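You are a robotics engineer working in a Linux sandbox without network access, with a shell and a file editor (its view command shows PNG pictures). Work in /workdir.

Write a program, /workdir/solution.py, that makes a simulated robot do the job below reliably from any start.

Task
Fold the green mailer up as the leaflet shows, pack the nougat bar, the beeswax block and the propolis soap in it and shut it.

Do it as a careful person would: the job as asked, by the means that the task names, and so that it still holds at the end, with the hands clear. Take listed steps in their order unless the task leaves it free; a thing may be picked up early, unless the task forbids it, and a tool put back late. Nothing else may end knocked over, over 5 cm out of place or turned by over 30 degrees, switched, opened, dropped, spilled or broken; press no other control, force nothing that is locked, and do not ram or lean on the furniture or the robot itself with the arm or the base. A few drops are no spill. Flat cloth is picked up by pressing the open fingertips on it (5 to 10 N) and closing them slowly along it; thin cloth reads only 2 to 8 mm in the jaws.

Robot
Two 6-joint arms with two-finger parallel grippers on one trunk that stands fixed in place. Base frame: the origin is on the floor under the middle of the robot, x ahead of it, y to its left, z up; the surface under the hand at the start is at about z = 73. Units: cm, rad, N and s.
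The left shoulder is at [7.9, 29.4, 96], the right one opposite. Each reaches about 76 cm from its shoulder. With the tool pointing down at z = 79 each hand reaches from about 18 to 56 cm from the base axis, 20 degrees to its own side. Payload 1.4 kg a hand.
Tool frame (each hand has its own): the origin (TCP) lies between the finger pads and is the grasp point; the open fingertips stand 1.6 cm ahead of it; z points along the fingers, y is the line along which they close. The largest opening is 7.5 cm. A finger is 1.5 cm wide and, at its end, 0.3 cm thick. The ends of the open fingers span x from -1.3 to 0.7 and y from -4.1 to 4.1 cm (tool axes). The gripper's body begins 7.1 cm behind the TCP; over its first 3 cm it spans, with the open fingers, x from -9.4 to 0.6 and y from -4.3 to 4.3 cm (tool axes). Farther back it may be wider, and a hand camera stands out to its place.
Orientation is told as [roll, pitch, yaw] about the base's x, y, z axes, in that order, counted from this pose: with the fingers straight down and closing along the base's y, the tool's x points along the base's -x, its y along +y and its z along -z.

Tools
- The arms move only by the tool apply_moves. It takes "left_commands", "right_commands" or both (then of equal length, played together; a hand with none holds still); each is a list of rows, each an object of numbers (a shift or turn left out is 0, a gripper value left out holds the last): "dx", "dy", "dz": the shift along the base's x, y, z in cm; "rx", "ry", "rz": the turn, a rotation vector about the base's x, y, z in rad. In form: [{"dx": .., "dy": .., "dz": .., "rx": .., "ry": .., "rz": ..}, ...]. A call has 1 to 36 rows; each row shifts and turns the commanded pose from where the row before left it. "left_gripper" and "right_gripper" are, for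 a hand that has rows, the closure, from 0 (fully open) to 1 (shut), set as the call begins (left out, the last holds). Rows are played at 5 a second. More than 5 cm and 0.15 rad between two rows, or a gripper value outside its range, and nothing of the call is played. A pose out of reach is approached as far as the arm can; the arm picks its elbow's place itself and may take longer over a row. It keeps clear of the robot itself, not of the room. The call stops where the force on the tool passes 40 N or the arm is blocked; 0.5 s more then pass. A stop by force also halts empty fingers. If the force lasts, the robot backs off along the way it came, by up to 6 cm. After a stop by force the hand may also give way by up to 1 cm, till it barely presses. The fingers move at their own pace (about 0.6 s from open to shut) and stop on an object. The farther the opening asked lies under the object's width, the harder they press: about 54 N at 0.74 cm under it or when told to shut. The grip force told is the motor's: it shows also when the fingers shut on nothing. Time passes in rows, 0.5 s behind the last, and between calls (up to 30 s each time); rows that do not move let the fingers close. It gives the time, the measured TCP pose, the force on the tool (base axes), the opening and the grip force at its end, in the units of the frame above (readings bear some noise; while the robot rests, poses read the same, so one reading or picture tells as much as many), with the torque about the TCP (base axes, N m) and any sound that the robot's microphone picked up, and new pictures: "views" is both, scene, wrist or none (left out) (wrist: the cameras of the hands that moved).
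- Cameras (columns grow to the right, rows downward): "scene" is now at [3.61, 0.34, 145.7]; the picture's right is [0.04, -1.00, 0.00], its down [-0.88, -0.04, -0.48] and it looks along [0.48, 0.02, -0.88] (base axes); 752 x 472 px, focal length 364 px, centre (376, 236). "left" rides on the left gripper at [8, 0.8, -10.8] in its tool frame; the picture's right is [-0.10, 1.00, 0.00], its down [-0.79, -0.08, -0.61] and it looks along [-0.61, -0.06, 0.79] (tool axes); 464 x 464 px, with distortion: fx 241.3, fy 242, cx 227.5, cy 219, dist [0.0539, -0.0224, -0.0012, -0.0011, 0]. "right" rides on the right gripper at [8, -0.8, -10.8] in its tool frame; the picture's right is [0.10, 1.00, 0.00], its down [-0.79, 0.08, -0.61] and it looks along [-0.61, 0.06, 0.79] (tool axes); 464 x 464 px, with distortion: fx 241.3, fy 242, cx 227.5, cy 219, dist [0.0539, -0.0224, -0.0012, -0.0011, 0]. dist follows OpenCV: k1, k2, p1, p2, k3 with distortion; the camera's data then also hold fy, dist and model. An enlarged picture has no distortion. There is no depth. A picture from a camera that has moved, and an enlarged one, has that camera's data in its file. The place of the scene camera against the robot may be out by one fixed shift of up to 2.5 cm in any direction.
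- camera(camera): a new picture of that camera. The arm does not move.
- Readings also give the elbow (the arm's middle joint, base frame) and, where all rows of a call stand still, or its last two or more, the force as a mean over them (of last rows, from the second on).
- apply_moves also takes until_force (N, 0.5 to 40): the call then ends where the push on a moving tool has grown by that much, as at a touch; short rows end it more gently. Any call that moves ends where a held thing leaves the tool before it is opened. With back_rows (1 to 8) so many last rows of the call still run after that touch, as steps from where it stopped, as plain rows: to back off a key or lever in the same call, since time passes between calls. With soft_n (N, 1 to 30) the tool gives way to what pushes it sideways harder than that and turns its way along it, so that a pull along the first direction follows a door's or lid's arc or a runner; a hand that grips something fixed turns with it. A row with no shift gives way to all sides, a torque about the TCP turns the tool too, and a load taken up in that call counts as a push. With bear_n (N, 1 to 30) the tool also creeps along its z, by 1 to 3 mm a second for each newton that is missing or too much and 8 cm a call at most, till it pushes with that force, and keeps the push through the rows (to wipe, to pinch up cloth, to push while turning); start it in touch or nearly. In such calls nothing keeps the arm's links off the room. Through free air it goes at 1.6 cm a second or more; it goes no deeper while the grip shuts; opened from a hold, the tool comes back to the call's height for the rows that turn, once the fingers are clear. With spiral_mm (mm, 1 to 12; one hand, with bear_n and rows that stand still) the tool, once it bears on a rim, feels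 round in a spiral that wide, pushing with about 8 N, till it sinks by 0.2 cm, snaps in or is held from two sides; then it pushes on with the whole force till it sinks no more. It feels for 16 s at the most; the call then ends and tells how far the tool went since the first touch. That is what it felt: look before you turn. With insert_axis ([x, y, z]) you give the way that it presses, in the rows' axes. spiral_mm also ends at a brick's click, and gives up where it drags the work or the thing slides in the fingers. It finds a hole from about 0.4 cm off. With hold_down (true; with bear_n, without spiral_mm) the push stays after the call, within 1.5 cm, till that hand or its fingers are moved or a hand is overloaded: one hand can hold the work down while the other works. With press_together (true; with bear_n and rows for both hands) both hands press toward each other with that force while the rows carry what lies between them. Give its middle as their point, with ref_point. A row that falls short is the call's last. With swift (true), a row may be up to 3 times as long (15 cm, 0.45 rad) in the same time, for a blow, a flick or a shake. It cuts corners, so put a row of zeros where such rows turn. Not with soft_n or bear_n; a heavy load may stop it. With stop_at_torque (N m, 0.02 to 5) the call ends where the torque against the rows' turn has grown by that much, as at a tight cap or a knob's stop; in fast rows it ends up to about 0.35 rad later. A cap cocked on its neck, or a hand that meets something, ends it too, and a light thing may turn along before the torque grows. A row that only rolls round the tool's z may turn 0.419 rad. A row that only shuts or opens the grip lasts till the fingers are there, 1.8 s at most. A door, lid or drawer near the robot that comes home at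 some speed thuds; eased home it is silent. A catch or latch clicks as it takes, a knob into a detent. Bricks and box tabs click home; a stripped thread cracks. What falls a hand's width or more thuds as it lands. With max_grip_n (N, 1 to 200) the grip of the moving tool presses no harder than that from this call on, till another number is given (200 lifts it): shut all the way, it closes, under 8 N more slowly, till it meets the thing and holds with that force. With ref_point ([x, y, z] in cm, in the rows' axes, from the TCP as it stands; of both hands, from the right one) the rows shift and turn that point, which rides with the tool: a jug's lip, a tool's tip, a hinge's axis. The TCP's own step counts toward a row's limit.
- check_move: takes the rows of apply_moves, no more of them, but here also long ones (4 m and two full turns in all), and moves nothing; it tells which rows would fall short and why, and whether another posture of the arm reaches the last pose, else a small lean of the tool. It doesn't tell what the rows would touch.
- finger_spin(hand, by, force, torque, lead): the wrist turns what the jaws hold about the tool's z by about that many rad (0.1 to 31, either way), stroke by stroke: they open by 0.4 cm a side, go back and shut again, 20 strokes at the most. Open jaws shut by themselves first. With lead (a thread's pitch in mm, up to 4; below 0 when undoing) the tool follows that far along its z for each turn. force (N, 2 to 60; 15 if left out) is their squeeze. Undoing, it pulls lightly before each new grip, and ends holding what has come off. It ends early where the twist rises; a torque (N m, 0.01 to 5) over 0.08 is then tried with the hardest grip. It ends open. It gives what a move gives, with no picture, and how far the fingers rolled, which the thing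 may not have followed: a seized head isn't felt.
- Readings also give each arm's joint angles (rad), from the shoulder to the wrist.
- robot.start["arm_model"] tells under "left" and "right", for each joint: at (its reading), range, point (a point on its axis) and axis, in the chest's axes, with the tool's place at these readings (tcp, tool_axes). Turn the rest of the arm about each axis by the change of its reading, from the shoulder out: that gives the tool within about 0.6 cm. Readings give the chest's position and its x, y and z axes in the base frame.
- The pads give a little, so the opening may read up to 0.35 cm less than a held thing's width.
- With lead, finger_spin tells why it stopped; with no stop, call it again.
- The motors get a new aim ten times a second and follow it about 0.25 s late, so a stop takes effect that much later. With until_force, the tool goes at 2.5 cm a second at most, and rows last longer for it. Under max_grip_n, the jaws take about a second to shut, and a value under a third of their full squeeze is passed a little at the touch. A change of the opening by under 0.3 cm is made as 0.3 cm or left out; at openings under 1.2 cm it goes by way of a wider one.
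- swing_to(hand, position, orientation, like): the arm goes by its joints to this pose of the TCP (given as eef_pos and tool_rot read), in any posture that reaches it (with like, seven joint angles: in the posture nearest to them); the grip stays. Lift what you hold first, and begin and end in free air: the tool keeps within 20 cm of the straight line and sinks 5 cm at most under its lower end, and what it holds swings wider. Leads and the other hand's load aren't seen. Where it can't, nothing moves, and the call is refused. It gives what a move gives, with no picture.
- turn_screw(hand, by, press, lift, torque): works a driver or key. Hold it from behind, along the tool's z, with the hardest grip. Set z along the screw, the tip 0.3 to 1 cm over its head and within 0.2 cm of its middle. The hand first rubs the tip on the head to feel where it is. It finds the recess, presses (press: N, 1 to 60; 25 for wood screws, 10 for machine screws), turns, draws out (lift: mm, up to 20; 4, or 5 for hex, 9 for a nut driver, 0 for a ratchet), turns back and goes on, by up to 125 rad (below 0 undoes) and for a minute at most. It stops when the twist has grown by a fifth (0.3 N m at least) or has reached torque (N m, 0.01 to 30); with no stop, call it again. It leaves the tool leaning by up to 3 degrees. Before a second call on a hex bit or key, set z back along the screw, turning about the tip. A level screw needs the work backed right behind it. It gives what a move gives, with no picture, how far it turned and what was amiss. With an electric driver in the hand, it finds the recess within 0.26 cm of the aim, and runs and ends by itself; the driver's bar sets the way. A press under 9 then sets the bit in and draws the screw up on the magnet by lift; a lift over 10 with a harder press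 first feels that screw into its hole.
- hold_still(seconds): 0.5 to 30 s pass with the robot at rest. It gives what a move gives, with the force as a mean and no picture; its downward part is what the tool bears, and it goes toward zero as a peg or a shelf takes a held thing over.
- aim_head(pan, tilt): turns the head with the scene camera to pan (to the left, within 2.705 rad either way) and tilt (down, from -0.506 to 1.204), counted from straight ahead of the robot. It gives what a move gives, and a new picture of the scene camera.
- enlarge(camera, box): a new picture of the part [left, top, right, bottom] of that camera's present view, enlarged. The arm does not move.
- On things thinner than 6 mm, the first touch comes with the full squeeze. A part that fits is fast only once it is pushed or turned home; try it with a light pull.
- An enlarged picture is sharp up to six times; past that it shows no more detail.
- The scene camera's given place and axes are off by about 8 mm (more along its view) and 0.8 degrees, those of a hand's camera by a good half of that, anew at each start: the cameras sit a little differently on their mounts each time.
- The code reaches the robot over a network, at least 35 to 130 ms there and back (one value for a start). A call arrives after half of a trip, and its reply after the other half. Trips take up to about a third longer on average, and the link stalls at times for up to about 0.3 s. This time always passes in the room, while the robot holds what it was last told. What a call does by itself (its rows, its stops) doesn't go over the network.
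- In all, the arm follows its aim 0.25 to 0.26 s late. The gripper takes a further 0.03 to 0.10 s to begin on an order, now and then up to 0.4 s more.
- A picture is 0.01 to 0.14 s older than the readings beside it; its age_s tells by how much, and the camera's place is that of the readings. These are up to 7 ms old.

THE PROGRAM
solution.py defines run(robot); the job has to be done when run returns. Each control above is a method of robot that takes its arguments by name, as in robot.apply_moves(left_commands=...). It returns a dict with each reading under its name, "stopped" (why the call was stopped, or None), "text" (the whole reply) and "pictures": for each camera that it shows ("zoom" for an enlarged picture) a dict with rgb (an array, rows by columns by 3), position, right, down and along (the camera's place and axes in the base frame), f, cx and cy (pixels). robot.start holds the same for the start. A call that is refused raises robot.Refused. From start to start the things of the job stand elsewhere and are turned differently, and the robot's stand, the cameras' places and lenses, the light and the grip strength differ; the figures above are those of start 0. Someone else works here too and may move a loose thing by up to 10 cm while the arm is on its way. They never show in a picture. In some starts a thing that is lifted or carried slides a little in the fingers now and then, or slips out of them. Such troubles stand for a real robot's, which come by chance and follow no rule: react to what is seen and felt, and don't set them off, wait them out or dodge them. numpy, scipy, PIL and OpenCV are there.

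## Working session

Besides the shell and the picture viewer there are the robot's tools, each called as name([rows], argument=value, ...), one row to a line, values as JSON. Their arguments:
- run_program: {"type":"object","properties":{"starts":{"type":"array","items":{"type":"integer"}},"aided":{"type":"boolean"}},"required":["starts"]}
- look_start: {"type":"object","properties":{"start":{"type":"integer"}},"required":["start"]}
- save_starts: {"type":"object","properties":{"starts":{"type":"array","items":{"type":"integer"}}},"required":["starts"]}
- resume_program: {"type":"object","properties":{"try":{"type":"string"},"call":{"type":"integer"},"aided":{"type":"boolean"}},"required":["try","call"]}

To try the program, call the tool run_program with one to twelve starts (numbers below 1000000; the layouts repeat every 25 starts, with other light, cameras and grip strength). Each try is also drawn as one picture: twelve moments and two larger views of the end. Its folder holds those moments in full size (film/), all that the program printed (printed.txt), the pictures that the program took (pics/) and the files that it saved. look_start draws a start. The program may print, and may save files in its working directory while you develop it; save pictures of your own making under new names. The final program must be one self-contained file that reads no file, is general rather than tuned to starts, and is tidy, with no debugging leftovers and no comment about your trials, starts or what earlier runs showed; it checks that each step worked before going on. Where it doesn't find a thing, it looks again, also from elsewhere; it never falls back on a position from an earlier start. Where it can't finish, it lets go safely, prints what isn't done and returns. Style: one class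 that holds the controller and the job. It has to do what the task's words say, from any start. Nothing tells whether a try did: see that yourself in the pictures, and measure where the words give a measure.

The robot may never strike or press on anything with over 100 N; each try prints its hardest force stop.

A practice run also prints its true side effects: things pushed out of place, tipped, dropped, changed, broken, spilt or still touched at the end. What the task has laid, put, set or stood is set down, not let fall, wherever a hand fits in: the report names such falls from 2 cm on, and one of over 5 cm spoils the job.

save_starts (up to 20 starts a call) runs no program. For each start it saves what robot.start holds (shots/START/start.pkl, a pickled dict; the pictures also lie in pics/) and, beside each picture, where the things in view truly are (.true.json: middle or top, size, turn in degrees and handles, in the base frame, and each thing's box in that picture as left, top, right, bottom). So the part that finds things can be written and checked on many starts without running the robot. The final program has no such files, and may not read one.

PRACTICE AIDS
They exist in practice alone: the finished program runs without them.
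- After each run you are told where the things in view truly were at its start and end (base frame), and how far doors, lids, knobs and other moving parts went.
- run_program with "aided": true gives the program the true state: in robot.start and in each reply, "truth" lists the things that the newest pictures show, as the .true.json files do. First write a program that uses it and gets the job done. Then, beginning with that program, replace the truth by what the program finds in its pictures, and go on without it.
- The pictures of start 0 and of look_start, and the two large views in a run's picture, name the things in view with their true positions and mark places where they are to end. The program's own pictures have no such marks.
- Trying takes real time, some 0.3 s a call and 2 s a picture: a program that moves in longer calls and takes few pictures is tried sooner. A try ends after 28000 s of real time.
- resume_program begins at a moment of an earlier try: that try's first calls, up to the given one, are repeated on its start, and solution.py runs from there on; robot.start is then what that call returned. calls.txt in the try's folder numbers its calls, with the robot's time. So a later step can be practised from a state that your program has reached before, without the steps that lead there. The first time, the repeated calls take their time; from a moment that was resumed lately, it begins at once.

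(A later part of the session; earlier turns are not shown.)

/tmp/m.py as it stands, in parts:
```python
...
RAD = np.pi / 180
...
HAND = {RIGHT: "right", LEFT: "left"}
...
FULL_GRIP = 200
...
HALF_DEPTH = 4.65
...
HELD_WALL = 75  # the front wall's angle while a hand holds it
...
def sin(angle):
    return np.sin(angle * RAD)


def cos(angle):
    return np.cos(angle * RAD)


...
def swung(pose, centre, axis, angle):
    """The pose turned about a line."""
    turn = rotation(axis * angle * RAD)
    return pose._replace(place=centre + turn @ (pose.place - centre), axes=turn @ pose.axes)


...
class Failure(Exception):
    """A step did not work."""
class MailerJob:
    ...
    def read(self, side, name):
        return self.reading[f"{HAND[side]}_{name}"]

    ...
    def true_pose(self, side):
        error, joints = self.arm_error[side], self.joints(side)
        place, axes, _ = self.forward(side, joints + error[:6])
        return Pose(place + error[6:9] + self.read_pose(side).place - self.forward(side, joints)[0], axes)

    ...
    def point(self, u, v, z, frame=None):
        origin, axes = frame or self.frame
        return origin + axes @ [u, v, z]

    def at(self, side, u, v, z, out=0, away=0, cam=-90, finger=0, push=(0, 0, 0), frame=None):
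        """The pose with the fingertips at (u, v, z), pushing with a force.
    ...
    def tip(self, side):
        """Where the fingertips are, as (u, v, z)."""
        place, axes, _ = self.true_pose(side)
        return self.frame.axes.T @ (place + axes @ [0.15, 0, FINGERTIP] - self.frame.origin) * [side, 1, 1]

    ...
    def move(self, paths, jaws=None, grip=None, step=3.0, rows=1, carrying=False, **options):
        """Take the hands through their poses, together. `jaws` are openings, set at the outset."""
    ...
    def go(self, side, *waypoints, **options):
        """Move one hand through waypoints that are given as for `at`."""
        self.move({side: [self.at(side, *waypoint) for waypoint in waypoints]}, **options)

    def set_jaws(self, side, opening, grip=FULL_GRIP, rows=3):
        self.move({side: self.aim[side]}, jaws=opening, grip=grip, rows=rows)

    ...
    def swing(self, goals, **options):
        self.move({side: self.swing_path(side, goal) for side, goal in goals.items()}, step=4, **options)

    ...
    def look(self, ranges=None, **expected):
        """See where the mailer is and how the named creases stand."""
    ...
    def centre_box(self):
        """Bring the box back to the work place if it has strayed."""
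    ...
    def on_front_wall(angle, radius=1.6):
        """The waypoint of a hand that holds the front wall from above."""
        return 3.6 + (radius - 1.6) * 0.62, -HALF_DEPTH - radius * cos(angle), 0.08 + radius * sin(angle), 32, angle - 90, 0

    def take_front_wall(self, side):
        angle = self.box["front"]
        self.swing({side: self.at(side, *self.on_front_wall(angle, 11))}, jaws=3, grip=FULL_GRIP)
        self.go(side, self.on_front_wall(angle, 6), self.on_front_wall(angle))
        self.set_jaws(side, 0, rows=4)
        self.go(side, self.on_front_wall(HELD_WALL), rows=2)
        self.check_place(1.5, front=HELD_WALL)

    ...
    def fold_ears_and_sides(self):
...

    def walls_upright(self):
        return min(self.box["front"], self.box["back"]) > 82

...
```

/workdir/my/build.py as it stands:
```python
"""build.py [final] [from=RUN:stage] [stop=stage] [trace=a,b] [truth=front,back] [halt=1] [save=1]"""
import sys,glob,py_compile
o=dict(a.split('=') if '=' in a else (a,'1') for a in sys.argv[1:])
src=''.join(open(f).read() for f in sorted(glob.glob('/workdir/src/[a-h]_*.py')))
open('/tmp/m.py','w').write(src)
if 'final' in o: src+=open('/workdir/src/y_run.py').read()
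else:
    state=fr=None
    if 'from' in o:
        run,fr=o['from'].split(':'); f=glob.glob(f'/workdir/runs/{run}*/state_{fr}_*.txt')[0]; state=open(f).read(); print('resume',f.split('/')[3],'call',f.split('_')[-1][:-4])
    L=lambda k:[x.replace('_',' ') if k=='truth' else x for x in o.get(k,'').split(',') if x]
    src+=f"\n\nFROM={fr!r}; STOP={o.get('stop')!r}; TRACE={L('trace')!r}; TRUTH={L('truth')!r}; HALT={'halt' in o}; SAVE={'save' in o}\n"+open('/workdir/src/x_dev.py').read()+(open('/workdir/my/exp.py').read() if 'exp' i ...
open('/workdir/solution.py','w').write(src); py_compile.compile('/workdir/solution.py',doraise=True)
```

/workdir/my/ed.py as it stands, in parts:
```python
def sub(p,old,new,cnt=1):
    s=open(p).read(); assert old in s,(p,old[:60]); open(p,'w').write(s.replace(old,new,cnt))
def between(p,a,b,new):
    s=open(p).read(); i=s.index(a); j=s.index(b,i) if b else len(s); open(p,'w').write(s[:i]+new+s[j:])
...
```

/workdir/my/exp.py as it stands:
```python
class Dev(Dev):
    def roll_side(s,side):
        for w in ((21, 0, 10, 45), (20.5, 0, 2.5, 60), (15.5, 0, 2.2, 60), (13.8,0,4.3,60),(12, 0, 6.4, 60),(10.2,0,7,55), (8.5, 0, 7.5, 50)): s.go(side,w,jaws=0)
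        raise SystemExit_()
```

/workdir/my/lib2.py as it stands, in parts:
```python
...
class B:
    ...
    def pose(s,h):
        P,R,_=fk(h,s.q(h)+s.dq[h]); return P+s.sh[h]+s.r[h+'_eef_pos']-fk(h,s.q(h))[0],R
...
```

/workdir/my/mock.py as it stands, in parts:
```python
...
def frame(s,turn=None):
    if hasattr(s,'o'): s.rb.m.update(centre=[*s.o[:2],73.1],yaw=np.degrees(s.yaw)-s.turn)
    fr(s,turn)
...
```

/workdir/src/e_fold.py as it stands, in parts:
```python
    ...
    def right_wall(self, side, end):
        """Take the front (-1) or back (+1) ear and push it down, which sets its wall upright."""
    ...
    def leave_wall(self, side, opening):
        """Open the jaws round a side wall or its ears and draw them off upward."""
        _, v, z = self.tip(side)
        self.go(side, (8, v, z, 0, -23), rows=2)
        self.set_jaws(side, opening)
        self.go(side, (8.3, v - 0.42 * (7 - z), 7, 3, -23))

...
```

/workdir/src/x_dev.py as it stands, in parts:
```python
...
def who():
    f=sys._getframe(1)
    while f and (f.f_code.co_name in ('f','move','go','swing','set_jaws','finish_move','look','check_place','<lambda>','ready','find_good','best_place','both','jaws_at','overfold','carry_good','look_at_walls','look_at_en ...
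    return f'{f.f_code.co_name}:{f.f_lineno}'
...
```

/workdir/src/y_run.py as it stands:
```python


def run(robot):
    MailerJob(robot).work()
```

```bash
cd /workdir && for r in 098 099 100; do echo "## $r"; cut -c1-170 runs/${r}_start118/log.txt | head -48; done
```

```text
## 098
== lock_sides call 249 t 0
 L254 take_front_wall:1226 [39.7,-0.1,-88.9] 1.00 d[0.2,0.6,1.1] t1
 L276 square_walls:1339 [40.0,-0.0,-88.0] 0.94 d[0.1,0.6,0.0] t1 F=91/91 B=86/87 Lo(40/22)
  278 roll_side:1355 r[8.8,0.1,7.4] e[0.3,0.1,-0.1] F[0,1,-3] w0.0 Ro=25 Rt=41 Ri=-0
  280 roll_side:1358 r[9.7,0.1,5.9] e[0.2,0.1,0.0] F[-1,-2,1] w6.0 Ro=16 Rt=30 Ri=-0
  282 roll_side:1358 r[7.1,0.4,4.8] e[0.3,0.3,0.2] F[0,2,2] w6.0 Ro=14 Rt=30 Ri=-1
  284 roll_side:1358 r[7.0,0.3,3.5] e[0.3,0.3,-0.0] F[0,4,0] w4.7 Ro=14 Rt=30 Ri=-1
  286 roll_side:1358 r[7.2,0.0,2.3] e[0.3,0.0,-0.1] F[0,0,-1] w3.6 Ro=15 Rt=30 Ri=-1 F=91
  288 roll_side:1358 r[7.2,-0.1,1.4] e[0.5,-0.1,-0.0] F[1,-3,2] w3.6 Ro=16 Rt=30 Ri=-1 F=91
  290 roll_side:1358 r[7.3,0.1,1.2] e[0.3,0.1,0.0] F[1,-3,1] w2.9 Ro=16 Rt=30 Ri=-1 F=91
  292 roll_side:1362 r[8.2,0.0,1.5] e[0.2,0.0,-0.2] F[-4,5,-4] w0.2 Ro=16 Rt=30 Ri=-1 F=91
  294 roll_side:1363 r[8.3,0.0,1.5] e[0.3,0.0,-0.2] F[-1,0,-1] w0.2 Ro=16 Rt=30 Ri=-1 F=91
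  296 roll_side:1365 r[8.1,0.0,1.1] e[0.3,0.0,0.1] F[1,0,5] w0.2 Ro=16 Rt=30 Ri=-1 F=91
  298 roll_side:1365 r[8.1,0.0,1.0] e[0.2,0.0,0.5] F[1,-4,18] w0.2 Ro=16 Rt=30 Ri=-1 F=91
  300 roll_side:1365 r[8.0,0.1,0.6] e[0.1,0.1,0.8] F[3,-5,24] w0.3 Ro=16 Rt=30 Ri=-1 F=92
  302 roll_side:1366 r[8.1,0.2,0.8] e[0.2,0.2,0.2] F[-2,1,4] w0.2 Ro=16 Rt=30 Ri=-1 F=92
  304 roll_side:1369 r[8.1,0.2,0.7] e[0.2,0.2,0.0] F[-1,1,1] w1.8 Ro=14 Rt=30 Ri=-1 F=92
  306 roll_side:1370 r[8.2,0.0,1.6] e[0.3,0.0,-0.1] F[1,0,-2] w1.8 Ro=14 Rt=30 Ri=-1 F=92
  308 roll_side:1362 r[8.2,0.1,1.6] e[0.2,0.1,-0.1] F[0,-2,0] w0.2 Ro=14 Rt=30 Ri=-1 F=92
  310 roll_side:1363 r[8.2,0.1,1.6] e[0.2,0.1,-0.1] F[-1,-1,0] w0.2 Ro=14 Rt=30 Ri=-1 F=92
  312 roll_side:1365 r[8.1,0.0,1.4] e[0.2,0.0,0.4] F[2,-4,13] w0.2 Ro=14 Rt=30 Ri=-1 F=92
  314 roll_side:1365 r[8.1,0.0,1.3] e[0.2,0.0,0.8] F[2,-4,25] w0.2 Ro=14 Rt=30 Ri=-1 F=92
  316 roll_side:1365 r[8.1,0.0,0.5] e[0.2,0.0,0.9] F[3,-8,29] w0.3 Ro=14 Rt=30 Ri=-1 F=93
  318 roll_side:1366 r[7.9,0.3,0.9] e[0.1,0.2,0.4] F[0,-2,13] w0.2 Ro=14 Rt=30 Ri=-1 F=93
  320 roll_side:1369 r[8.1,0.2,0.7] e[0.2,0.2,0.2] F[0,-1,4] w1.8 Ro=13 Rt=30 Ri=-1 F=93
  322 roll_side:1370 r[8.1,0.1,1.5] e[0.2,0.1,-0.2] F[0,0,-2] w1.8 Ro=14 Rt=30 Ri=-1 F=93
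  324 roll_side:1362 r[8.1,0.1,1.5] e[0.2,0.1,-0.2] F[0,-1,0] w0.2 Ro=14 Rt=30 Ri=-1 F=93
  326 roll_side:1363 r[8.1,-0.0,1.6] e[0.2,-0.0,-0.1] F[-3,1,-1] w0.2 Ro=14 Rt=30 Ri=-1 F=93
  328 roll_side:1365 r[8.1,0.0,1.4] e[0.2,0.1,0.4] F[2,-5,12] w0.2 Ro=14 Rt=30 Ri=-1 F=93
  330 roll_side:1365 r[8.1,0.0,1.3] e[0.2,0.0,0.8] F[3,-7,23] w0.2 Ro=14 Rt=30 Ri=-1 F=93
  332 roll_side:1365 r[8.2,-0.2,0.6] e[0.3,-0.2,1.1] F[4,-8,35] w0.2 Ro=14 Rt=30 Ri=-1 F=93
  334 roll_side:1366 r[8.1,0.0,1.2] e[0.2,0.0,0.5] F[1,-4,16] w0.2 Ro=14 Rt=30 Ri=-1 F=93
  336 roll_side:1369 r[8.1,0.0,0.6] e[0.2,0.0,-0.1] F[1,-3,2] w1.8 Ro=14 Rt=30 Ri=-1 F=93
  338 roll_side:1370 r[8.2,0.1,1.5] e[0.3,0.1,-0.2] F[0,0,-2] w1.8 Ro=14 Rt=30 Ri=-1 F=93
 LET GO 338 Failure('the right side wall did not click')
d[0.3,0.6,1.0] t1 Lo(40/22) Rbe(90/63) Ro(90/14) Rt(90/30) Ri(90/-1)
END 339 459.6 5
F=93 Lfe=89 Lbe=89 Lo=22 Lt=1 Li=1 Rfe=88 Rbe=63 Ro=14 Rt=30 Ri=-1
## 099
== lock_sides call 249 t 0
 L254 take_front_wall:1226 [39.7,-0.1,-89.1] 0.99 d[0.2,0.6,0.9] t1
  257 right_wall:1307 r[8.7,3.0,3.0] e[0.2,0.1,-0.1] F[-2,7,-2] w4.0 Ro=38 Rt=1 Rfe=70 Rbe=64 F=74 B=51
  259 right_wall:1308 r[8.2,2.9,3.1] e[0.2,-0.0,0.1] F[1,-3,1] w0.2 Ro=38 Rt=1 Rfe=70 Rbe=89 F=73 B=51
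  261 right_wall:1309 r[8.4,1.4,1.2] e[0.4,-0.1,-0.3] F[0,0,10] w0.2 Ro=38 Rt=1 Rfe=70 Rbe=89 F=73 B=87
  269 leave_wall:1314 r[8.3,2.2,1.3] e[0.2,0.7,0.1] F[2,-3,1] w0.2 Ro=38 Rt=1 Rfe=70 Rbe=92
  271 leave_wall:1315 r[8.2,1.9,1.3] e[0.2,0.4,0.0] F[1,-1,1] w4.0 Ro=26 Rt=1 Rfe=70 Rbe=73
  273 leave_wall:1316 r[8.9,-1.0,6.8] e[0.4,0.1,-0.2] F[-2,3,-2] w4.0 Ro=26 Rt=1 Rfe=70 Rbe=72
  275 right_wall:1307 r[8.8,-2.4,2.6] e[0.3,-0.1,-0.1] F[2,-2,2] w4.0 Ro=26 Rt=1 Rfe=70 Rbe=72 F=70
  277 right_wall:1308 r[8.3,-2.3,2.6] e[0.3,0.1,-0.0] F[3,-1,1] w0.2 Ro=26 Rt=1 Rfe=89 Rbe=72 F=70
  279 right_wall:1309 r[8.2,-1.2,1.5] e[0.2,0.3,0.0] F[2,-4,15] w0.2 Ro=18 Rt=1 Rfe=88 Rbe=72 F=93
  282 leave_wall:1314 r[8.1,-1.2,1.8] e[0.1,-0.0,0.3] F[-2,1,11] w0.2 Ro=22 Rt=1 Rfe=89 Rbe=72 F=91
  284 leave_wall:1315 r[8.2,-1.2,1.5] e[0.2,0.0,-0.1] F[1,-2,1] w4.0 Ro=22 Rt=1 Rfe=83 Rbe=72 F=91
  286 leave_wall:1316 r[8.8,-3.3,6.9] e[0.2,0.2,-0.1] F[-1,3,-2] w4.0 Ro=22 Rt=1 Rfe=83 Rbe=72 F=91 B=87
 L288 square_walls:1339 [40.1,-0.1,-88.5] 0.94 d[0.2,0.6,0.5] t2 F=90/91 B=86/87 Lo(40/24)
  290 roll_side:1789 r[21.3,0.1,10.0] e[0.3,0.1,-0.0] F[-1,-2,0] w0.0 Rt=1 F=91 B=87
  292 roll_side:1789 r[20.9,0.1,2.5] e[0.4,0.1,0.0] F[-2,-3,1] w0.0 Ro=22 Rt=1 F=91 B=87
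  294 roll_side:1789 r[15.9,0.0,2.1] e[0.4,0.0,-0.1] F[2,4,-2] w0.0 Ro=22 Rt=1 Rbe=72 F=91 B=87
  296 roll_side:1789 r[14.4,0.2,3.7] e[0.6,0.1,-0.5] F[4,4,-4] w0.0 Ro=24 Rt=10 Rfe=83 Rbe=73 F=91
  298 roll_side:1789 r[12.7,0.2,5.8] e[0.7,0.2,-0.5] F[4,5,-4] w0.0 Ro=27 Rt=46 Rfe=83 Rbe=74
  300 roll_side:1789 r[10.7,0.1,6.8] e[0.5,0.1,-0.2] F[2,-1,2] w0.0 Ro=30 Rt=70 Rfe=84 Rbe=76
  302 roll_side:1789 r[9.0,0.0,7.4] e[0.5,0.0,-0.1] F[1,-1,-2] w0.0 Ro=66 Rt=43 Rfe=88 Rbe=86
END 302 425.8 5
Lfe=90 Lbe=90 Lo=24 Lt=1 Li=1 Rfe=88 Rbe=86 Ro=66 Rt=43 Ri=4 Rw=0
## 100
== lock_sides call 249 t 0
 L254 take_front_wall:1226 [39.7,-0.1,-89.1] 0.99 d[0.2,0.6,0.9] t1
 L276 square_walls:1339 [40.1,-0.1,-87.8] 0.95 d[0.2,0.6,0.2] F=80/79 B=87/88 Lo(40/25)
 LET GO 276 Failure('the walls do not stand upright')
d[0.2,0.6,0.2] Lo(40/25)
END 277 416.6 5
F=79 B=88 L=-16 Lfe=88 Lbe=89 Lo=25 Lt=1 Li=1 Lw=0 Rt=1 Ri=1
```

```bash
cd /workdir && cat > /tmp/e.py <<'EOF'
exec(open('my/ed.py').read())
between(E,"    def right_wall(self, side, end):","    def leave_wall(",'''    def right_wall(self, side, end):
        """Take the front (-1) or back (+1) ear, turn it well in and push it down, which sets its wall upright."""
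        def on_ear(wall, ear=90, force=0):
            return (8 + 3 * cos(ear), end * (HALF_DEPTH + 1.6 * cos(wall) - 3 * sin(wall)),
                    0.15 + 1.6 * sin(wall) + 3 * cos(wall), 0, end * (90 - wall) - 21, end * (90 - ear) - 90, 0,
                    (0, 0, -force))

        grip = _, v, z, _, away, *_ = on_ear(self.box["back" if end > 0 else "front"])
        self.go(side, (8.8, v + 4 * np.tan(away * RAD), 7, 3, away), (8.5, v, z, 0, away), jaws=4, grip=FULL_GRIP)
        self.go(side, grip, jaws=0, rows=4)
        self.go(side, on_ear(78, 100, 6), on_ear(90, 100, 10), on_ear(95, 100, 12), rows=3)

''')
EOF
cat my/ed.py; python /tmp/e.py && grep -n "def leave_wall" -A3 src/e_fold.py | head -8 && python my/build.py from=096_start118:lock_sides stop=pack_goods trace=right_wall,leave_wall,square_walls,roll_side truth=right_outer,right_top,left_outer,right_front_ear,right_back_ear,front,back halt
```

```text
def sub(p,old,new,cnt=1):
    s=open(p).read(); assert old in s,(p,old[:60]); open(p,'w').write(s.replace(old,new,cnt))
def between(p,a,b,new):
    s=open(p).read(); i=s.index(a); j=s.index(b,i) if b else len(s); open(p,'w').write(s[:i]+new+s[j:])
A,B,C,D,E,F,X=[f'/workdir/src/{n}.py' for n in ('a_head','b_motion','c_vision','d_goods','e_fold','f_shut','x_dev')]
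319:    def leave_wall(self, side, opening):
320-        """Open the jaws round a side wall or its ears and draw them off upward."""
321-        _, v, z = self.tip(side)
322-        self.go(side, (8, v, z, 0, -23), rows=2)
resume 096_start118 call 249
```

resume_program(try="096_start118", call=249, aided=true)

```text
start 118: the program ran to its end; ended at 419 s after 50 calls; force stops 0; side effects: parcel left front ear is still touched; parcel left back ear is still touched; picture: runs/101_start118/film.png
truly, at the start (base frame, cm): green mailer middle [47.8, -5.4, 73.1], turned 9.0 degrees; nougat bar middle [63.6, 17.9, 73.8], turned -167.0 degrees; green mailer inside top [47.7, -5.0, 73.3], turned 9.0 degrees; beeswax block middle [50.0, 23.9, 73.8], turned -156.0 degrees; propolis soap middle [42.7, -33.5, 73.9], turned 118.0 degrees; green mailer left front ear middle [38.9, -13.7, 73.1], turned to -0.0 degrees (shut 90.0, open 0.0); green mailer left wall top middle [34.4, -7.4, 73.1], turned to -0.0 degrees (shut 90.0, open 0.0); green mailer left outer wall middle [37.1, -7.0, 73.1], turned to -0.0 degrees (shut 90.0, open 0.0); green mailer left inner wall middle [31.8, -7.8, 73.1], turned to 0.0 degrees (shut 90.0, open 0.0); green mailer front wall middle [48.8, -12.4, 73.1], turned to 0.0 degrees (shut 90.0, open 0.0); green mailer left back ear middle [36.9, -0.1, 73.1], turned to 0.0 degrees (shut 90.0, open 0.0); green mailer back wall middle [46.7, 1.6, 73.1], turned to -0.0 degrees (shut 90.0, open 0.0); green mailer left lid wing middle [36.9, 7.1, 73.1], turned to 0.0 degrees (shut 90.0, open 0.0); green mailer right front ear middle [58.6, -10.8, 73.1], turned to -0.0 degrees (shut 90.0, open 0.0); green mailer right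 outer wall middle [58.4, -3.8, 73.1], turned to -0.0 degrees (shut 90.0, open 0.0); green mailer lid middle [45.7, 8.4, 73.1], turned to -0.0 degrees (shut 90.0, open 0.0)
truly, at the end (base frame, cm): green mailer middle [39.1, -0.6, 73.2], turned -88.0 degrees; nougat bar middle [40.1, 47.8, 73.8], turned 165.0 degrees; green mailer inside top [39.5, -0.6, 73.4], turned -88.0 degrees; beeswax block middle [40.0, 36.0, 73.8], turned 164.0 degrees; propolis soap middle [38.7, -37.5, 73.9], turned -166.0 degrees; green mailer left back ear middle [41.7, 7.6, 75.7], turned to 88.9 degrees (shut 90.0, open 0.0); green mailer left outer wall middle [38.7, 10.1, 73.5], turned to 7.3 degrees (shut 90.0, open 0.0); green mailer left front ear middle [35.4, 7.3, 75.9], turned to 87.6 degrees (shut 90.0, open 0.0); green mailer left wall top middle [38.6, 12.9, 73.9], turned to 1.2 degrees (shut 90.0, open 0.0); green mailer left inner wall middle [38.5, 15.5, 74.3], turned to 1.3 degrees (shut 90.0, open 0.0); green mailer back wall middle [44.0, -0.4, 75.7], turned to 83.6 degrees (shut 90.0, open 0.0); green mailer left lid wing middle [45.6, 8.6, 82.3], turned to 0.2 degrees (shut 90.0, open 0.0); green mailer front wall middle [33.8, -0.8, 75.4], turned to 74.7 degrees (shut 90.0, open 0.0); green mailer right inner wall middle [39.7, -15.5, 77.4], turned to 1.4 degrees (shut 90.0, open 0.0); green mailer lid middle [45.9, -0.3, 82.2], turned to -16.6 degrees (shut 90.0, open 0.0); green mailer right wall top middle [39.6, -13.3, 75.9], turned to 1.3 degrees (shut 90.0, open 0.0)
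truly, parts that move: green mailer left front ear turns from 90 (shut) to 0 (open) degrees: -0 at the start, -0 to 89.9 on the way, 87.6 at the end; green mailer left wall top turns from 90 (shut) to 0 (open) degrees: -0 at the start, -0 to 1.3 on the way, 1.2 at the end; green mailer left outer wall turns from 90 (shut) to 0 (open) degrees: -0 at the start, -8.3 to 39.9 on the way, 7.3 at the end; green mailer left inner wall turns from 90 (shut) to 0 (open) degrees: 0 at the start, 0 to 1.4 on the way, 1.3 at the end; green mailer front wall turns from 90 (shut) to 0 (open) degrees: 0 at the start, 0 to 93.2 on the way, 74.7 at the end; green mailer left back ear turns from 90 (shut) to 0 (open) degrees: 0 at the start, 0 to 90 on the way, 88.9 at the end; green mailer back wall turns from 90 (shut) to 0 (open) degrees: -0 at the start, -0 to 86.5 on the way, 83.6 at the end; green mailer left lid wing turns from 90 (shut) to 0 (open) degrees: 0 at the start, 0 to 0.2 on the way, 0.2 at the end
trying again: the walls do not stand upright
```

```bash
cd /workdir && cut -c1-170 runs/101_start118/log.txt | head -48; grep -n "def track" -A62 src/c_vision.py | head -150
```

```text
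== lock_sides call 249 t 0
 L254 take_front_wall:1226 [39.7,-0.1,-88.8] 0.99 d[0.2,0.5,1.2] t1
  256 square_walls:1325 r[12.2,0.9,9.9] e[0.2,-0.1,-0.1] F[1,-5,0] w0.0 Ro=38 Rt=1 Lo=40 Rfe=70 Rbe=64 F=74
  258 right_wall:1308 r[8.7,3.1,3.1] e[0.2,0.1,0.0] F[0,0,1] w4.0 Ro=38 Rt=1 Lo=40 Rfe=70 Rbe=64 F=74 B=51
  260 right_wall:1309 r[8.2,2.9,3.0] e[0.2,-0.0,-0.1] F[1,-2,1] w0.2 Ro=38 Rt=1 Lo=40 Rfe=70 Rbe=88 F=73 B=50
  262 right_wall:1310 r[8.2,1.5,1.1] e[0.7,-0.1,-0.4] F[-5,4,4] w0.3 Ro=38 Rt=1 Lo=16 Rfe=70 Rbe=94 F=73 B=86
  264 square_walls:1327 l[3.6,-5.0,1.7] e[-0.1,0.3,0.0] F[1,0,0] w3.0 Ro=38 Rt=1 Lo=16 Rfe=70 Rbe=96 F=72 B=86
  266 square_walls:1328 l[8.4,2.4,1.4] e[-0.4,0.8,0.5] F[0,-2,4] w5.0 Ro=38 Rt=1 Lo=-8 Rfe=70 Rbe=95 B=86
  268 square_walls:1330 l[8.0,2.6,1.3] e[0.0,1.0,0.6] F[2,0,4] w0.7 Ro=38 Rt=1 Lo=-4 Rfe=70 Rbe=94
  270 square_walls:1331 l[7.8,1.7,1.3] e[-0.2,1.2,0.5] F[4,0,4] w0.7 Ro=38 Rt=1 Lo=-3 Rfe=70 Rbe=97 B=86
  272 square_walls:1332 l[7.6,1.1,1.1] e[-0.4,0.7,0.4] F[-2,-1,2] w0.3 Ro=38 Rt=1 Lo=5 Rfe=70 Rbe=98 B=86
  274 square_walls:1333 l[7.6,1.1,1.1] e[-0.4,0.7,0.4] F[-2,2,2] w0.3 Ro=38 Rt=1 Lo=5 Rfe=70 Rbe=98 B=86
  276 leave_wall:1315 r[8.3,1.8,1.2] e[0.3,0.4,0.1] F[2,-2,3] w0.2 Ro=38 Rt=1 Lo=7 Rfe=70 Rbe=94
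  278 leave_wall:1316 r[8.3,1.8,1.2] e[0.3,0.4,0.1] F[0,-1,2] w1.6 Ro=38 Rt=1 Lo=7 Rfe=70 Rbe=84
  280 leave_wall:1317 r[8.7,-1.0,6.8] e[0.4,0.2,-0.2] F[-1,3,-2] w1.6 Ro=37 Rt=1 Lo=7 Rfe=70 Rbe=76
  282 right_wall:1308 r[8.9,-2.5,2.5] e[0.4,-0.2,-0.2] F[1,-1,1] w4.0 Ro=36 Rt=1 Lo=7 Rfe=70 Rbe=76 F=70
  284 right_wall:1309 r[8.3,-2.4,2.5] e[0.3,-0.1,-0.2] F[4,-3,3] w0.2 Ro=36 Rt=1 Lo=7 Rfe=88 Rbe=75 F=71
  286 right_wall:1310 r[7.5,-1.9,1.3] e[0.1,-0.4,-0.1] F[4,-6,13] w0.3 Ro=34 Rt=1 Lo=7 Rfe=98 Rbe=74 F=93
  288 square_walls:1337 l[8.2,0.5,0.7] e[0.2,0.2,-0.0] F[1,1,0] w0.2 Ro=34 Rt=1 Lo=7 Rfe=98 Rbe=74 F=93
  290 leave_wall:1315 r[7.9,-1.9,1.6] e[-0.0,0.0,0.3] F[0,-1,14] w0.2 Ro=32 Rt=1 Lo=7 Rfe=89 Rbe=74 F=89
  292 leave_wall:1316 r[8.2,-2.0,1.4] e[0.2,-0.1,0.0] F[1,0,2] w1.6 Ro=32 Rt=1 Lo=7 Rfe=80 Rbe=73 F=88
  294 leave_wall:1317 r[8.6,-4.1,6.9] e[0.3,0.2,-0.1] F[-1,2,-2] w1.6 Ro=32 Rt=1 Lo=7 Rfe=75 Rbe=73 B=84
  296 square_walls:1339 r[21.3,0.0,9.8] e[0.3,0.0,-0.2] F[-2,-3,1] w1.6 Rt=1 Lo=7 F=75 B=84
 L297 square_walls:1340 [39.3,0.0,-87.5] 0.96 d[0.2,0.6,0.5] t1 F=75/75 B=82/84 Lo(40/7)
 LET GO 297 Failure('the walls do not stand upright')
d[0.2,0.6,0.5] t1 Lo(40/7)
END 298 418.6 5
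F=75 B=84 L=-17 Lfe=88 Lbe=89 Lo=7 Lt=1 Li=1 Lw=0 Rt=1 Ri=1
243:    def track(self, view, box, ranges):
244-        """Fit the mailer's place and the named creases, each within its range. Also gives the share fitted."""
245-        cell = 0.2
246-        corner, shape = np.array([box["x"] - 25, box["y"] - 30]), (280, 300)
247-        width = int(0.6 * view.lens["f"] / np.linalg.norm(view.place - [box["x"], box["y"], TABLE])) | 1
248-        closed = cv2.morphologyEx(view.green, cv2.MORPH_CLOSE, cv2.getStructuringElement(cv2.MORPH_ELLIPSE, (width,) * 2))
249-        lines = cv2.GaussianBlur(np.clip((closed - view.green - 0.15) * 2, 0, 1) * (closed > 0.68), (0, 0), width / 8)
250-        seen = self.from_above(view, self.card_or_wood(view._replace(green=closed)), corner, shape, cell)
251-
252-        def score(box):
253-            covered = self.shadow(view, self.outlines(box), corner, shape, cell)
254-            return ((covered * seen).sum() * cell ** 2 + 0.5 * self.agreement(view, box)
255-                    + 2 * self.cut_edges_seen(view, lines, box))
256-
257-        def scanned(box, key, values):
258-            return max(({**box, key: float(value)} for value in values), key=score)
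259-
260-        def shifted(box, reach):
261-            mask = self.shadow(view, self.outlines(box), corner, shape, cell)
262-            steps = int(reach / cell)
263-            column, row = cv2.minMaxLoc(cv2.matchTemplate(np.pad(seen, steps), mask, cv2.TM_CCORR))[3]
264-            return {**box, "x": box["x"] + (row - steps) * cell, "y": box["y"] + (column - steps) * cell}
265-
266-        def settled(box):
267-            for key, (low, high) in ranges.items():
268-                box = scanned(box, key, [box[key], *np.arange(low, high + 1, 3)])
269-            return self.refine(view, box, ["x", "y", "yaw", *ranges], (0.6, 0.35))
270-
271-        moved = max((shifted({**box, "yaw": box["yaw"] + by}, 4) for by in range(-12, 13, 3)), key=score)
272-        moved = self.refine(view, moved, ["x", "y", "yaw"], (0.8, 0.4))
273-        box = settled(max(settled(box), settled(moved), key=score))
274-        covered = self.shadow(view, self.outlines(box), corner, shape, cell) > 0
275-        card = seen > 0.5
276-        near = cv2.dilate(covered.astype(np.uint8), np.ones((15, 15))) > 0
277-        wrong = (covered & (seen < -0.5)).sum() + (card & near & ~covered).sum()
278-        return box, 1 - wrong / max((covered & card).sum(), 1)
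279-
280-    def look(self, ranges=None, **expected):
281-        """See where the mailer is and how the named creases stand."""
282-        self.box.update(expected)
283-        box, fitted = self.track(self.mailer_view(), self.box, ranges or {})
284-        if fitted < 0.65:
285-            self.find_mailer()
286-            box, fitted = self.track(self.mailer_view(), self.box, ranges or {})
287-        self.box = box
288-        self.update_frame()
289-
290-    def update_frame(self):
291-        self.frame = table_frame(self.box["x"], self.box["y"], self.box["yaw"] - 90 * self.front_side)
292-
293-    # -------------------------------------------------------------- the goods
294-
295-    @staticmethod
296-    def block_outline(x, y, yaw, size):
297-        """The faces of a block that lies on the table."""
298-        ring = np.array([(1, 1, 0), (-1, 1, 0), (-1, -1, 0), (1, -1, 0)]) * (np.array(size) / 2 - 0.05)
299-        low = ring @ rotation(UP * yaw * RAD).T + [x, y, TABLE]
300-        high = low + UP * size[2]
301-        return [high] + [np.array([low[k], low[k - 1], high[k - 1], high[k]]) for k in range(4)]
302-
303-    def find_good(self, view, name, corner, extent, least=0.6):
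304-        """The good in the part of the table from the corner on, or None."""
305-        (length, width, height), colour, darkest = GOODS[name]
```

```bash
cd /workdir && cat > /tmp/e.py <<'EOF'
exec(open('my/ed.py').read())
between(E,"    def right_wall(self, side, end):","    def walls_upright(",'''    def right_wall(self, side, end):
        """Take the front (-1) or back (+1) ear and push it down to the floor, which sets its wall upright."""
        def on_ear(wall):
            return (end * (HALF_DEPTH + 1.6 * cos(wall) - 3 * sin(wall)), 0.15 + 1.6 * sin(wall) + 3 * cos(wall),
                    0, end * (90 - wall) - 21)

        def turned_in(wall, force):
            crease = self.frame.axes @ [0, end * cos(wall), sin(wall)]
            return swung(self.at(side, 8, *on_ear(wall), push=(0, 0, -force)),
                         self.point(side * 8, end * HALF_DEPTH, 0), crease, -side * end * 8)

        grip = v, z, _, away = on_ear(self.box["back" if end > 0 else "front"] - 2 - 2 * end)
        self.go(side, (8.8, v + 4 * np.tan(away * RAD), 7, 3, away), (8.5, *grip), jaws=4, grip=FULL_GRIP)
        self.go(side, (8, *grip), jaws=0, rows=4)
        self.move({side: [turned_in(78, 6), turned_in(90, 10), turned_in(96, 12)]}, rows=3)

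    def leave_wall(self, side, opening):
        """Open the jaws round a side wall or its ears and draw them off upward."""
        _, v, z = self.tip(side)
        self.go(side, (8, v, z, 0, -23), rows=2)
        self.set_jaws(side, opening)
        self.go(side, (8.3, v - 0.42 * (7 - z), 7, 3, -23))

    def square_walls(self, side):
        """Set both walls upright by one pair of ears, while the other hand pinches the other pair."""
        holder = -side
        self.fold_ears_and_sides()
        self.centre_box()
        self.take_front_wall(holder)
        self.swing({side: self.at(side, 12, 1, 10, 10)})
        self.right_wall(side, 1)
        self.set_jaws(holder, 3)
        self.go(holder, self.on_front_wall(HELD_WALL, 9), (13, -2, 10, 15, -30, -60), (9, 0.6, 7, 0, -45),
                (9, 1.6, 4, 0, -45), (8.7, 1.6, 0.9, 0, -45), jaws=4.2)
        self.go(holder, (8, 1.6, 0.8, 0, -45), jaws=0.7, rows=4)
        self.look({"front": (55, 85), "back": (75, 95)}, front=71, back=90, **self.ears_at(90, holder))
        self.reach_exactly(holder, self.at(holder, 8, 0.3, 0.7, 0, -35))
        self.set_jaws(holder, 0)
        self.set_jaws(holder, 0, 24, rows=2)
        self.leave_wall(side, 1.6)
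        self.right_wall(side, -1)
        self.set_jaws(holder, 0)
        self.leave_wall(side, 1.6)
        self.go(side, (14, -1, 12, 25, -10), (21, 0, 10, 45))
        self.look({"front": (55, 100), "back": (55, 100)}, front=90, back=90)
        if not self.walls_upright():
            raise Failure("the walls do not stand upright")

    @staticmethod
    def ears_at(angle, side):
        return {f"{HAND[side]} {name} ear": angle for name in ("front", "back")}

''')
sub(B,'''    def set_jaws(self, side,''','''    def reach_exactly(self, side, pose):
        """Go to the pose and make up for what the joints' friction leaves of the way."""
        self.move({side: pose}, rows=3)
        for _ in range(2):
            lag = pose.place - self.true_pose(side).place
            if np.linalg.norm(lag) > 0.15:
                self.move({side: self.aim[side]._replace(place=self.aim[side].place + np.clip(lag, -0.4, 0.4))}, rows=2)

    def set_jaws(self, side,''')
sub(X,"'attempt','release')","'attempt','release','reach_exactly')")
EOF
python /tmp/e.py && python my/build.py from=096_start118:lock_sides stop=pack_goods trace=right_wall,square_walls,roll_side truth=right_outer,right_top,left_outer,left_top,front,back halt
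```

```text
resume 096_start118 call 249
```

resume_program(try="096_start118", call=249, aided=true)

```text
start 118: the program ran to its end; ended at 496 s after 140 calls; force stops 0; side effects: none; picture: runs/102_start118/film.png
truly, at the start (base frame, cm): green mailer middle [47.8, -5.4, 73.1], turned 9.0 degrees; nougat bar middle [63.6, 17.9, 73.8], turned -167.0 degrees; green mailer inside top [47.7, -5.0, 73.3], turned 9.0 degrees; beeswax block middle [50.0, 23.9, 73.8], turned -156.0 degrees; propolis soap middle [42.7, -33.5, 73.9], turned 118.0 degrees; green mailer left front ear middle [38.9, -13.7, 73.1], turned to -0.0 degrees (shut 90.0, open 0.0); green mailer left wall top middle [34.4, -7.4, 73.1], turned to -0.0 degrees (shut 90.0, open 0.0); green mailer left outer wall middle [37.1, -7.0, 73.1], turned to -0.0 degrees (shut 90.0, open 0.0); green mailer left inner wall middle [31.8, -7.8, 73.1], turned to 0.0 degrees (shut 90.0, open 0.0); green mailer front wall middle [48.8, -12.4, 73.1], turned to 0.0 degrees (shut 90.0, open 0.0); green mailer left back ear middle [36.9, -0.1, 73.1], turned to 0.0 degrees (shut 90.0, open 0.0); green mailer back wall middle [46.7, 1.6, 73.1], turned to -0.0 degrees (shut 90.0, open 0.0); green mailer left lid wing middle [36.9, 7.1, 73.1], turned to 0.0 degrees (shut 90.0, open 0.0); green mailer right front ear middle [58.6, -10.8, 73.1], turned to -0.0 degrees (shut 90.0, open 0.0); green mailer right outer wall middle [58.4, -3.8, 73.1], turned to -0.0 degrees (shut 90.0, open 0.0); green mailer lid middle [45.7, 8.4, 73.1], turned to -0.0 degrees (shut 90.0, open 0.0)
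truly, at the end (base frame, cm): green mailer middle [39.0, -1.6, 73.1], turned -89.0 degrees; nougat bar middle [40.1, 47.8, 73.8], turned 165.0 degrees; green mailer inside top [39.4, -1.6, 73.3], turned -89.0 degrees; beeswax block middle [40.0, 36.0, 73.8], turned 164.0 degrees; propolis soap middle [38.7, -37.5, 73.9], turned -166.0 degrees; green mailer right lid wing middle [45.3, -10.3, 82.3], turned to -1.5 degrees (shut 90.0, open 0.0); green mailer right wall top middle [39.2, -9.6, 78.0], turned to 84.1 degrees (shut 90.0, open 0.0); green mailer left lid wing middle [44.9, 7.4, 82.3], turned to -1.5 degrees (shut 90.0, open 0.0); green mailer right outer wall middle [39.2, -9.9, 75.6], turned to 89.4 degrees (shut 90.0, open 0.0); green mailer right front ear middle [36.4, -9.6, 75.4], turned to 89.3 degrees (shut 90.0, open 0.0); green mailer left wall top middle [38.8, 6.4, 78.0], turned to 83.4 degrees (shut 90.0, open 0.0); green mailer right inner wall middle [39.1, -9.2, 75.7], turned to 94.9 degrees (shut 90.0, open 0.0); green mailer right back ear middle [41.9, -9.5, 75.4], turned to 89.3 degrees (shut 90.0, open 0.0); green mailer left outer wall middle [38.8, 6.8, 75.6], turned to 89.4 degrees (shut 90.0, open 0.0); green mailer left front ear middle [36.1, 6.4, 75.4], turned to 89.3 degrees (shut 90.0, open 0.0); green mailer left inner wall middle [38.8, 6.1, 75.7], turned to 95.7 degrees (shut 90.0, open 0.0)
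truly, parts that move: green mailer left front ear turns from 90 (shut) to 0 (open) degrees: -0 at the start, -0 to 90 on the way, 89.3 at the end; green mailer left wall top turns from 90 (shut) to 0 (open) degrees: -0 at the start, -0.5 to 98.8 on the way, 83.4 at the end; green mailer left outer wall turns from 90 (shut) to 0 (open) degrees: -0 at the start, -0.8 to 90.5 on the way, 89.4 at the end; green mailer left inner wall turns from 90 (shut) to 0 (open) degrees: 0 at the start, -0.6 to 111.2 on the way, 95.7 at the end; green mailer front wall turns from 90 (shut) to 0 (open) degrees: 0 at the start, 0 to 93.2 on the way, 89 at the end; green mailer left back ear turns from 90 (shut) to 0 (open) degrees: 0 at the start, 0 to 90.1 on the way, 89.3 at the end; green mailer back wall turns from 90 (shut) to 0 (open) degrees: -0 at the start, -0 to 93.4 on the way, 89 at the end; green mailer left lid wing turns from 90 (shut) to 0 (open) degrees: 0 at the start, -2.9 to 0.2 on the way, -1.5 at the end
```

```bash
cd /workdir && cut -c1-150 runs/102_start118/log.txt | head -70
```

```text
== lock_sides call 249 t 0
 L254 take_front_wall:1234 [39.7,-0.1,-88.8] 0.99 d[0.2,0.5,1.2] t1
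  256 square_walls:1337 r[12.2,0.9,9.9] e[0.2,-0.1,-0.1] F[1,-5,0] w0.0 Ro=38 Rt=1 Lo=40 Lt=1 F=74
  STOP 257 right_wall:1320 None ['row 3 (row 3: joint 4 at its end (1 is at the shoulder); short by 0.5 cm and 0.017 rad)']
  limit right_wall:1320 right 3 0.4
  259 right_wall:1320 r[8.4,3.5,3.7] e[-0.1,0.3,0.5] F[0,-1,2] w4.0 Ro=38 Rt=1 Lo=40 Lt=1 F=74 B=51
  STOP 260 right_wall:1321 None ['row 1 (row 1: joint 4 at its end (1 is at the shoulder); short by 0.3 cm and 0.0 rad)']
  limit right_wall:1321 right 3 0.3
  262 right_wall:1321 r[8.3,3.1,3.5] e[0.3,-0.1,0.3] F[3,-7,1] w0.2 Ro=38 Rt=1 Lo=40 Lt=1 F=74 B=49
  264 right_wall:1322 r[7.8,1.4,1.3] e[0.2,-0.2,-0.2] F[2,-3,9] w0.2 Ro=38 Rt=1 Lo=-0 F=74 B=93
  266 square_walls:1339 l[3.6,-4.9,1.7] e[-0.1,0.3,0.0] F[-1,-1,-1] w3.0 Ro=38 Rt=1 Lo=2 F=72 B=93
  268 square_walls:1340 l[8.6,1.8,1.0] e[-0.1,0.2,0.1] F[2,-1,2] w4.2 Ro=38 Rt=1 Lo=2 Lt=1
  270 square_walls:1342 l[8.2,2.0,1.0] e[0.2,0.4,0.2] F[3,-3,3] w0.7 Ro=38 Rt=1 Lo=2 Lt=1
 L271 square_walls:1343 [39.7,-0.3,-91.2] 0.97 d[0.1,0.6,0.8] Lfe(90/78) Lbe(90/78) Lo(40/2) Rbe(64/95)
  273 square_walls:1344 l[8.3,0.8,0.7] e[0.2,0.4,0.0] F[2,-1,0] w0.6 Ro=38 Rt=1 Lo=2 Lt=1 B=93
  275 square_walls:1344 l[8.2,0.4,0.7] e[0.4,0.5,0.0] F[1,2,-1] w0.6 Ro=38 Rt=1 Lo=2 Lt=1 B=93
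  277 square_walls:1344 l[8.1,0.3,0.7] e[0.4,0.5,0.0] F[1,2,-1] w0.6 Ro=38 Rt=1 Lo=2 Lt=1 B=93
  279 square_walls:1345 l[7.8,0.3,0.8] e[0.1,0.5,0.1] F[-1,3,0] w0.2 Ro=38 Rt=1 Lo=13 Lt=1 B=93
  281 square_walls:1346 l[7.8,0.3,0.8] e[0.1,0.4,0.1] F[2,-2,0] w0.3 Ro=38 Rt=1 Lo=14 Lt=1 B=93
  286 right_wall:1320 r[8.9,-2.4,2.5] e[0.4,-0.2,-0.0] F[1,-2,1] w4.0 Ro=37 Rt=1 Lo=14 Lt=1 F=71
  288 right_wall:1321 r[8.5,-2.6,2.6] e[0.5,-0.3,-0.0] F[5,-4,5] w0.2 Ro=37 Rt=1 Lo=14 Lt=1 F=74
  290 right_wall:1322 r[8.4,-1.9,1.8] e[0.7,-0.4,0.3] F[2,-7,24] w0.2 Ro=36 Rt=1 Lo=14 Lt=1 F=93
  292 square_walls:1349 l[7.9,0.3,0.8] e[0.2,0.5,0.1] F[0,2,0] w0.2 Ro=36 Rt=1 Lo=14 Lt=1 F=93
  297 square_walls:1351 r[21.4,-0.1,10.1] e[0.4,-0.1,0.1] F[-2,-2,1] w1.6 Rt=1 Lo=14 Lt=1 F=92 B=90
 L298 square_walls:1352 [39.4,-0.8,-88.5] 0.96 d[0.1,0.5,0.5] t1 F=92/92 B=89/90 Lo(40/14)
  300 roll_side:1371 r[15.8,-0.1,1.6] e[0.3,-0.2,-0.1] F[2,2,-2] w0.0 Ro=35 Rt=1 Lo=14 Lt=1 F=92 B=90
  302 roll_side:1372 r[10.4,-0.1,3.5] e[0.4,-0.1,-0.1] F[2,2,-2] w0.0 Ro=57 Rt=1 Lo=14 Lt=1
  304 roll_side:1373 r[9.0,-0.0,7.3] e[0.5,-0.0,-0.2] F[2,-2,0] w0.0 Ro=82 Rt=3 Lo=14 Lt=1
  306 roll_side:1376 r[9.8,-0.1,5.9] e[0.3,-0.1,0.1] F[0,-3,0] w6.0 Ro=90 Rt=7 Lo=14 Lt=1
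  308 roll_side:1376 r[7.5,0.3,4.8] e[0.6,0.3,0.2] F[8,-2,6] w5.9 Ro=91 Rt=31 Lo=14 Lt=1
  310 roll_side:1376 r[6.8,0.4,3.9] e[0.2,0.3,0.3] F[2,3,1] w4.7 Ro=90 Rt=72 Lo=14 Lt=1
  312 roll_side:1376 r[6.5,0.5,2.9] e[-0.3,0.4,0.5] F[-1,1,2] w3.6 Ro=90 Rt=100 Lo=14 Lt=1
  314 roll_side:1376 r[6.5,0.4,1.7] e[-0.2,0.3,0.3] F[1,-3,3] w3.6 Ro=90 Rt=99 Lo=14 Lt=1 F=92
  316 roll_side:1376 r[6.8,0.3,1.5] e[-0.2,0.2,0.3] F[2,-2,1] w2.9 Ro=90 Rt=99 Lo=14 Lt=1 F=92
  318 roll_side:1380 r[8.2,0.1,1.7] e[0.2,0.0,0.0] F[-4,2,-2] w0.8 Ro=90 Rt=69 Lo=14 Lt=1
  320 roll_side:1381 r[8.2,0.1,1.7] e[0.2,0.0,0.0] F[-1,-1,-1] w0.9 Ro=90 Rt=69 Lo=14 Lt=1
  322 roll_side:1383 r[8.2,-0.0,1.5] e[0.3,-0.1,0.5] F[2,-5,11] w0.9 Ro=90 Rt=70 Lo=14 Lt=1
  heard click roll_side:1383
  324 roll_side:1383 r[8.2,0.0,1.2] e[0.3,-0.0,0.7] F[2,-7,22] w0.9 Ro=90 Rt=82 Lo=14 Lt=1
  326 roll_side:1383 r[8.2,0.2,0.7] e[0.3,0.1,0.8] F[1,-6,24] w0.9 Ro=90 Rt=86 Lo=14 Lt=1
  328 roll_side:1384 r[8.1,0.3,0.8] e[0.2,0.2,0.2] F[-1,0,4] w0.9 Ro=90 Rt=86 Lo=14 Lt=1
 L332 lock_sides:1399 [39.2,-0.9,-87.8] 0.92 d[0.2,0.5,1.2]
  334 roll_side:1371 l[16.3,0.5,1.0] e[0.8,0.4,-0.7] F[6,1,1] w0.0 Ro=90 Rt=86 Lo=9 Lt=3 F=91 B=90
  336 roll_side:1372 l[10.9,0.3,2.7] e[0.8,0.3,-0.8] F[12,1,1] w0.0 Ro=90 Rt=86 Lo=28 Lt=15 F=87
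  338 roll_side:1373 l[8.6,0.3,7.5] e[0.1,0.3,-0.0] F[1,5,-2] w0.0 Ro=90 Rt=85 Lo=82 Lt=4
  340 roll_side:1376 l[9.5,0.2,6.0] e[-0.0,0.3,0.2] F[1,-1,2] w5.9 Ro=90 Rt=85 Lo=90 Lt=8
  342 roll_side:1376 l[6.9,0.3,4.9] e[0.1,0.3,0.3] F[4,-1,4] w5.9 Ro=90 Rt=85 Lo=90 Lt=35
  344 roll_side:1376 l[6.3,0.4,3.9] e[-0.3,0.4,0.4] F[0,-1,0] w4.7 Ro=90 Rt=85 Lo=90 Lt=75
  346 roll_side:1376 l[6.1,0.6,2.9] e[-0.7,0.6,0.5] F[1,-2,3] w3.6 Ro=90 Rt=85 Lo=90 Lt=99
  348 roll_side:1376 l[6.0,0.6,1.7] e[-0.7,0.6,0.3] F[2,-1,2] w3.6 Ro=90 Rt=85 Lo=90 Lt=99 F=88
  350 roll_side:1376 l[6.5,0.5,1.5] e[-0.6,0.5,0.3] F[2,-1,2] w2.9 Ro=90 Rt=85 Lo=90 Lt=99 F=88
  352 roll_side:1380 l[7.7,0.4,1.8] e[-0.2,0.4,0.1] F[-4,3,-3] w0.9 Ro=90 Rt=85 Lo=90 Lt=69
  354 roll_side:1381 l[7.8,0.4,1.8] e[-0.2,0.4,0.1] F[-3,3,-3] w0.9 Ro=90 Rt=85 Lo=90 Lt=69
  356 roll_side:1383 l[7.8,0.4,1.5] e[-0.1,0.4,0.5] F[2,-3,9] w0.9 Ro=90 Rt=85 Lo=90 Lt=69
  358 roll_side:1383 l[7.9,0.3,1.4] e[-0.1,0.3,0.9] F[2,-4,22] w0.9 Ro=90 Rt=85 Lo=90 Lt=70
  360 roll_side:1383 l[8.0,0.3,1.0] e[0.0,0.3,1.2] F[1,-6,29] w0.9 Ro=90 Rt=85 Lo=90 Lt=70
  362 roll_side:1384 l[7.8,0.4,1.5] e[-0.1,0.4,0.4] F[-1,-1,6] w0.9 Ro=90 Rt=85 Lo=90 Lt=70
  364 roll_side:1387 l[7.6,0.4,1.4] e[-0.3,0.4,0.4] F[-1,-2,3] w1.8 Ro=90 Rt=85 Lo=89 Lt=73 F=88
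  366 roll_side:1388 l[7.6,0.4,1.7] e[-0.3,0.4,-0.0] F[-2,0,-1] w1.8 Ro=90 Rt=85 Lo=89 Lt=73 F=88
  368 roll_side:1380 l[7.8,0.4,1.8] e[-0.2,0.4,0.1] F[-1,1,0] w0.8 Ro=90 Rt=85 Lo=90 Lt=69
  370 roll_side:1381 l[7.8,0.3,1.8] e[-0.1,0.3,0.1] F[-2,1,1] w0.9 Ro=90 Rt=85 Lo=90 Lt=69
  372 roll_side:1383 l[7.9,0.3,1.6] e[-0.0,0.2,0.6] F[4,-5,13] w0.9 Ro=90 Rt=85 Lo=90 Lt=69
  374 roll_side:1383 l[7.9,0.3,1.5] e[-0.0,0.2,1.0] F[4,-6,24] w0.9 Ro=90 Rt=85 Lo=90 Lt=73
  heard click roll_side:1383
  376 roll_side:1383 l[8.1,0.1,0.7] e[0.1,0.1,1.1] F[3,-9,30] w0.9 Ro=90 Rt=85 Lo=90 Lt=83
  378 roll_side:1384 l[7.9,0.3,1.3] e[-0.0,0.3,0.6] F[-1,-3,12] w0.9 Ro=90 Rt=85 Lo=90 Lt=84
 L388 lock_sides:1406 [39.2,-1.0,-87.9] 0.99 d[0.2,0.6,1.1]
== pack_goods call 388 t 495.4
END 388 495.4 4
Lfe=89 Lo=89 Lt=83 Li=96 Lw=-2 Rfe=89 Rbe=89 Ro=89 Rt=84 Ri=95 Rw=-2
```

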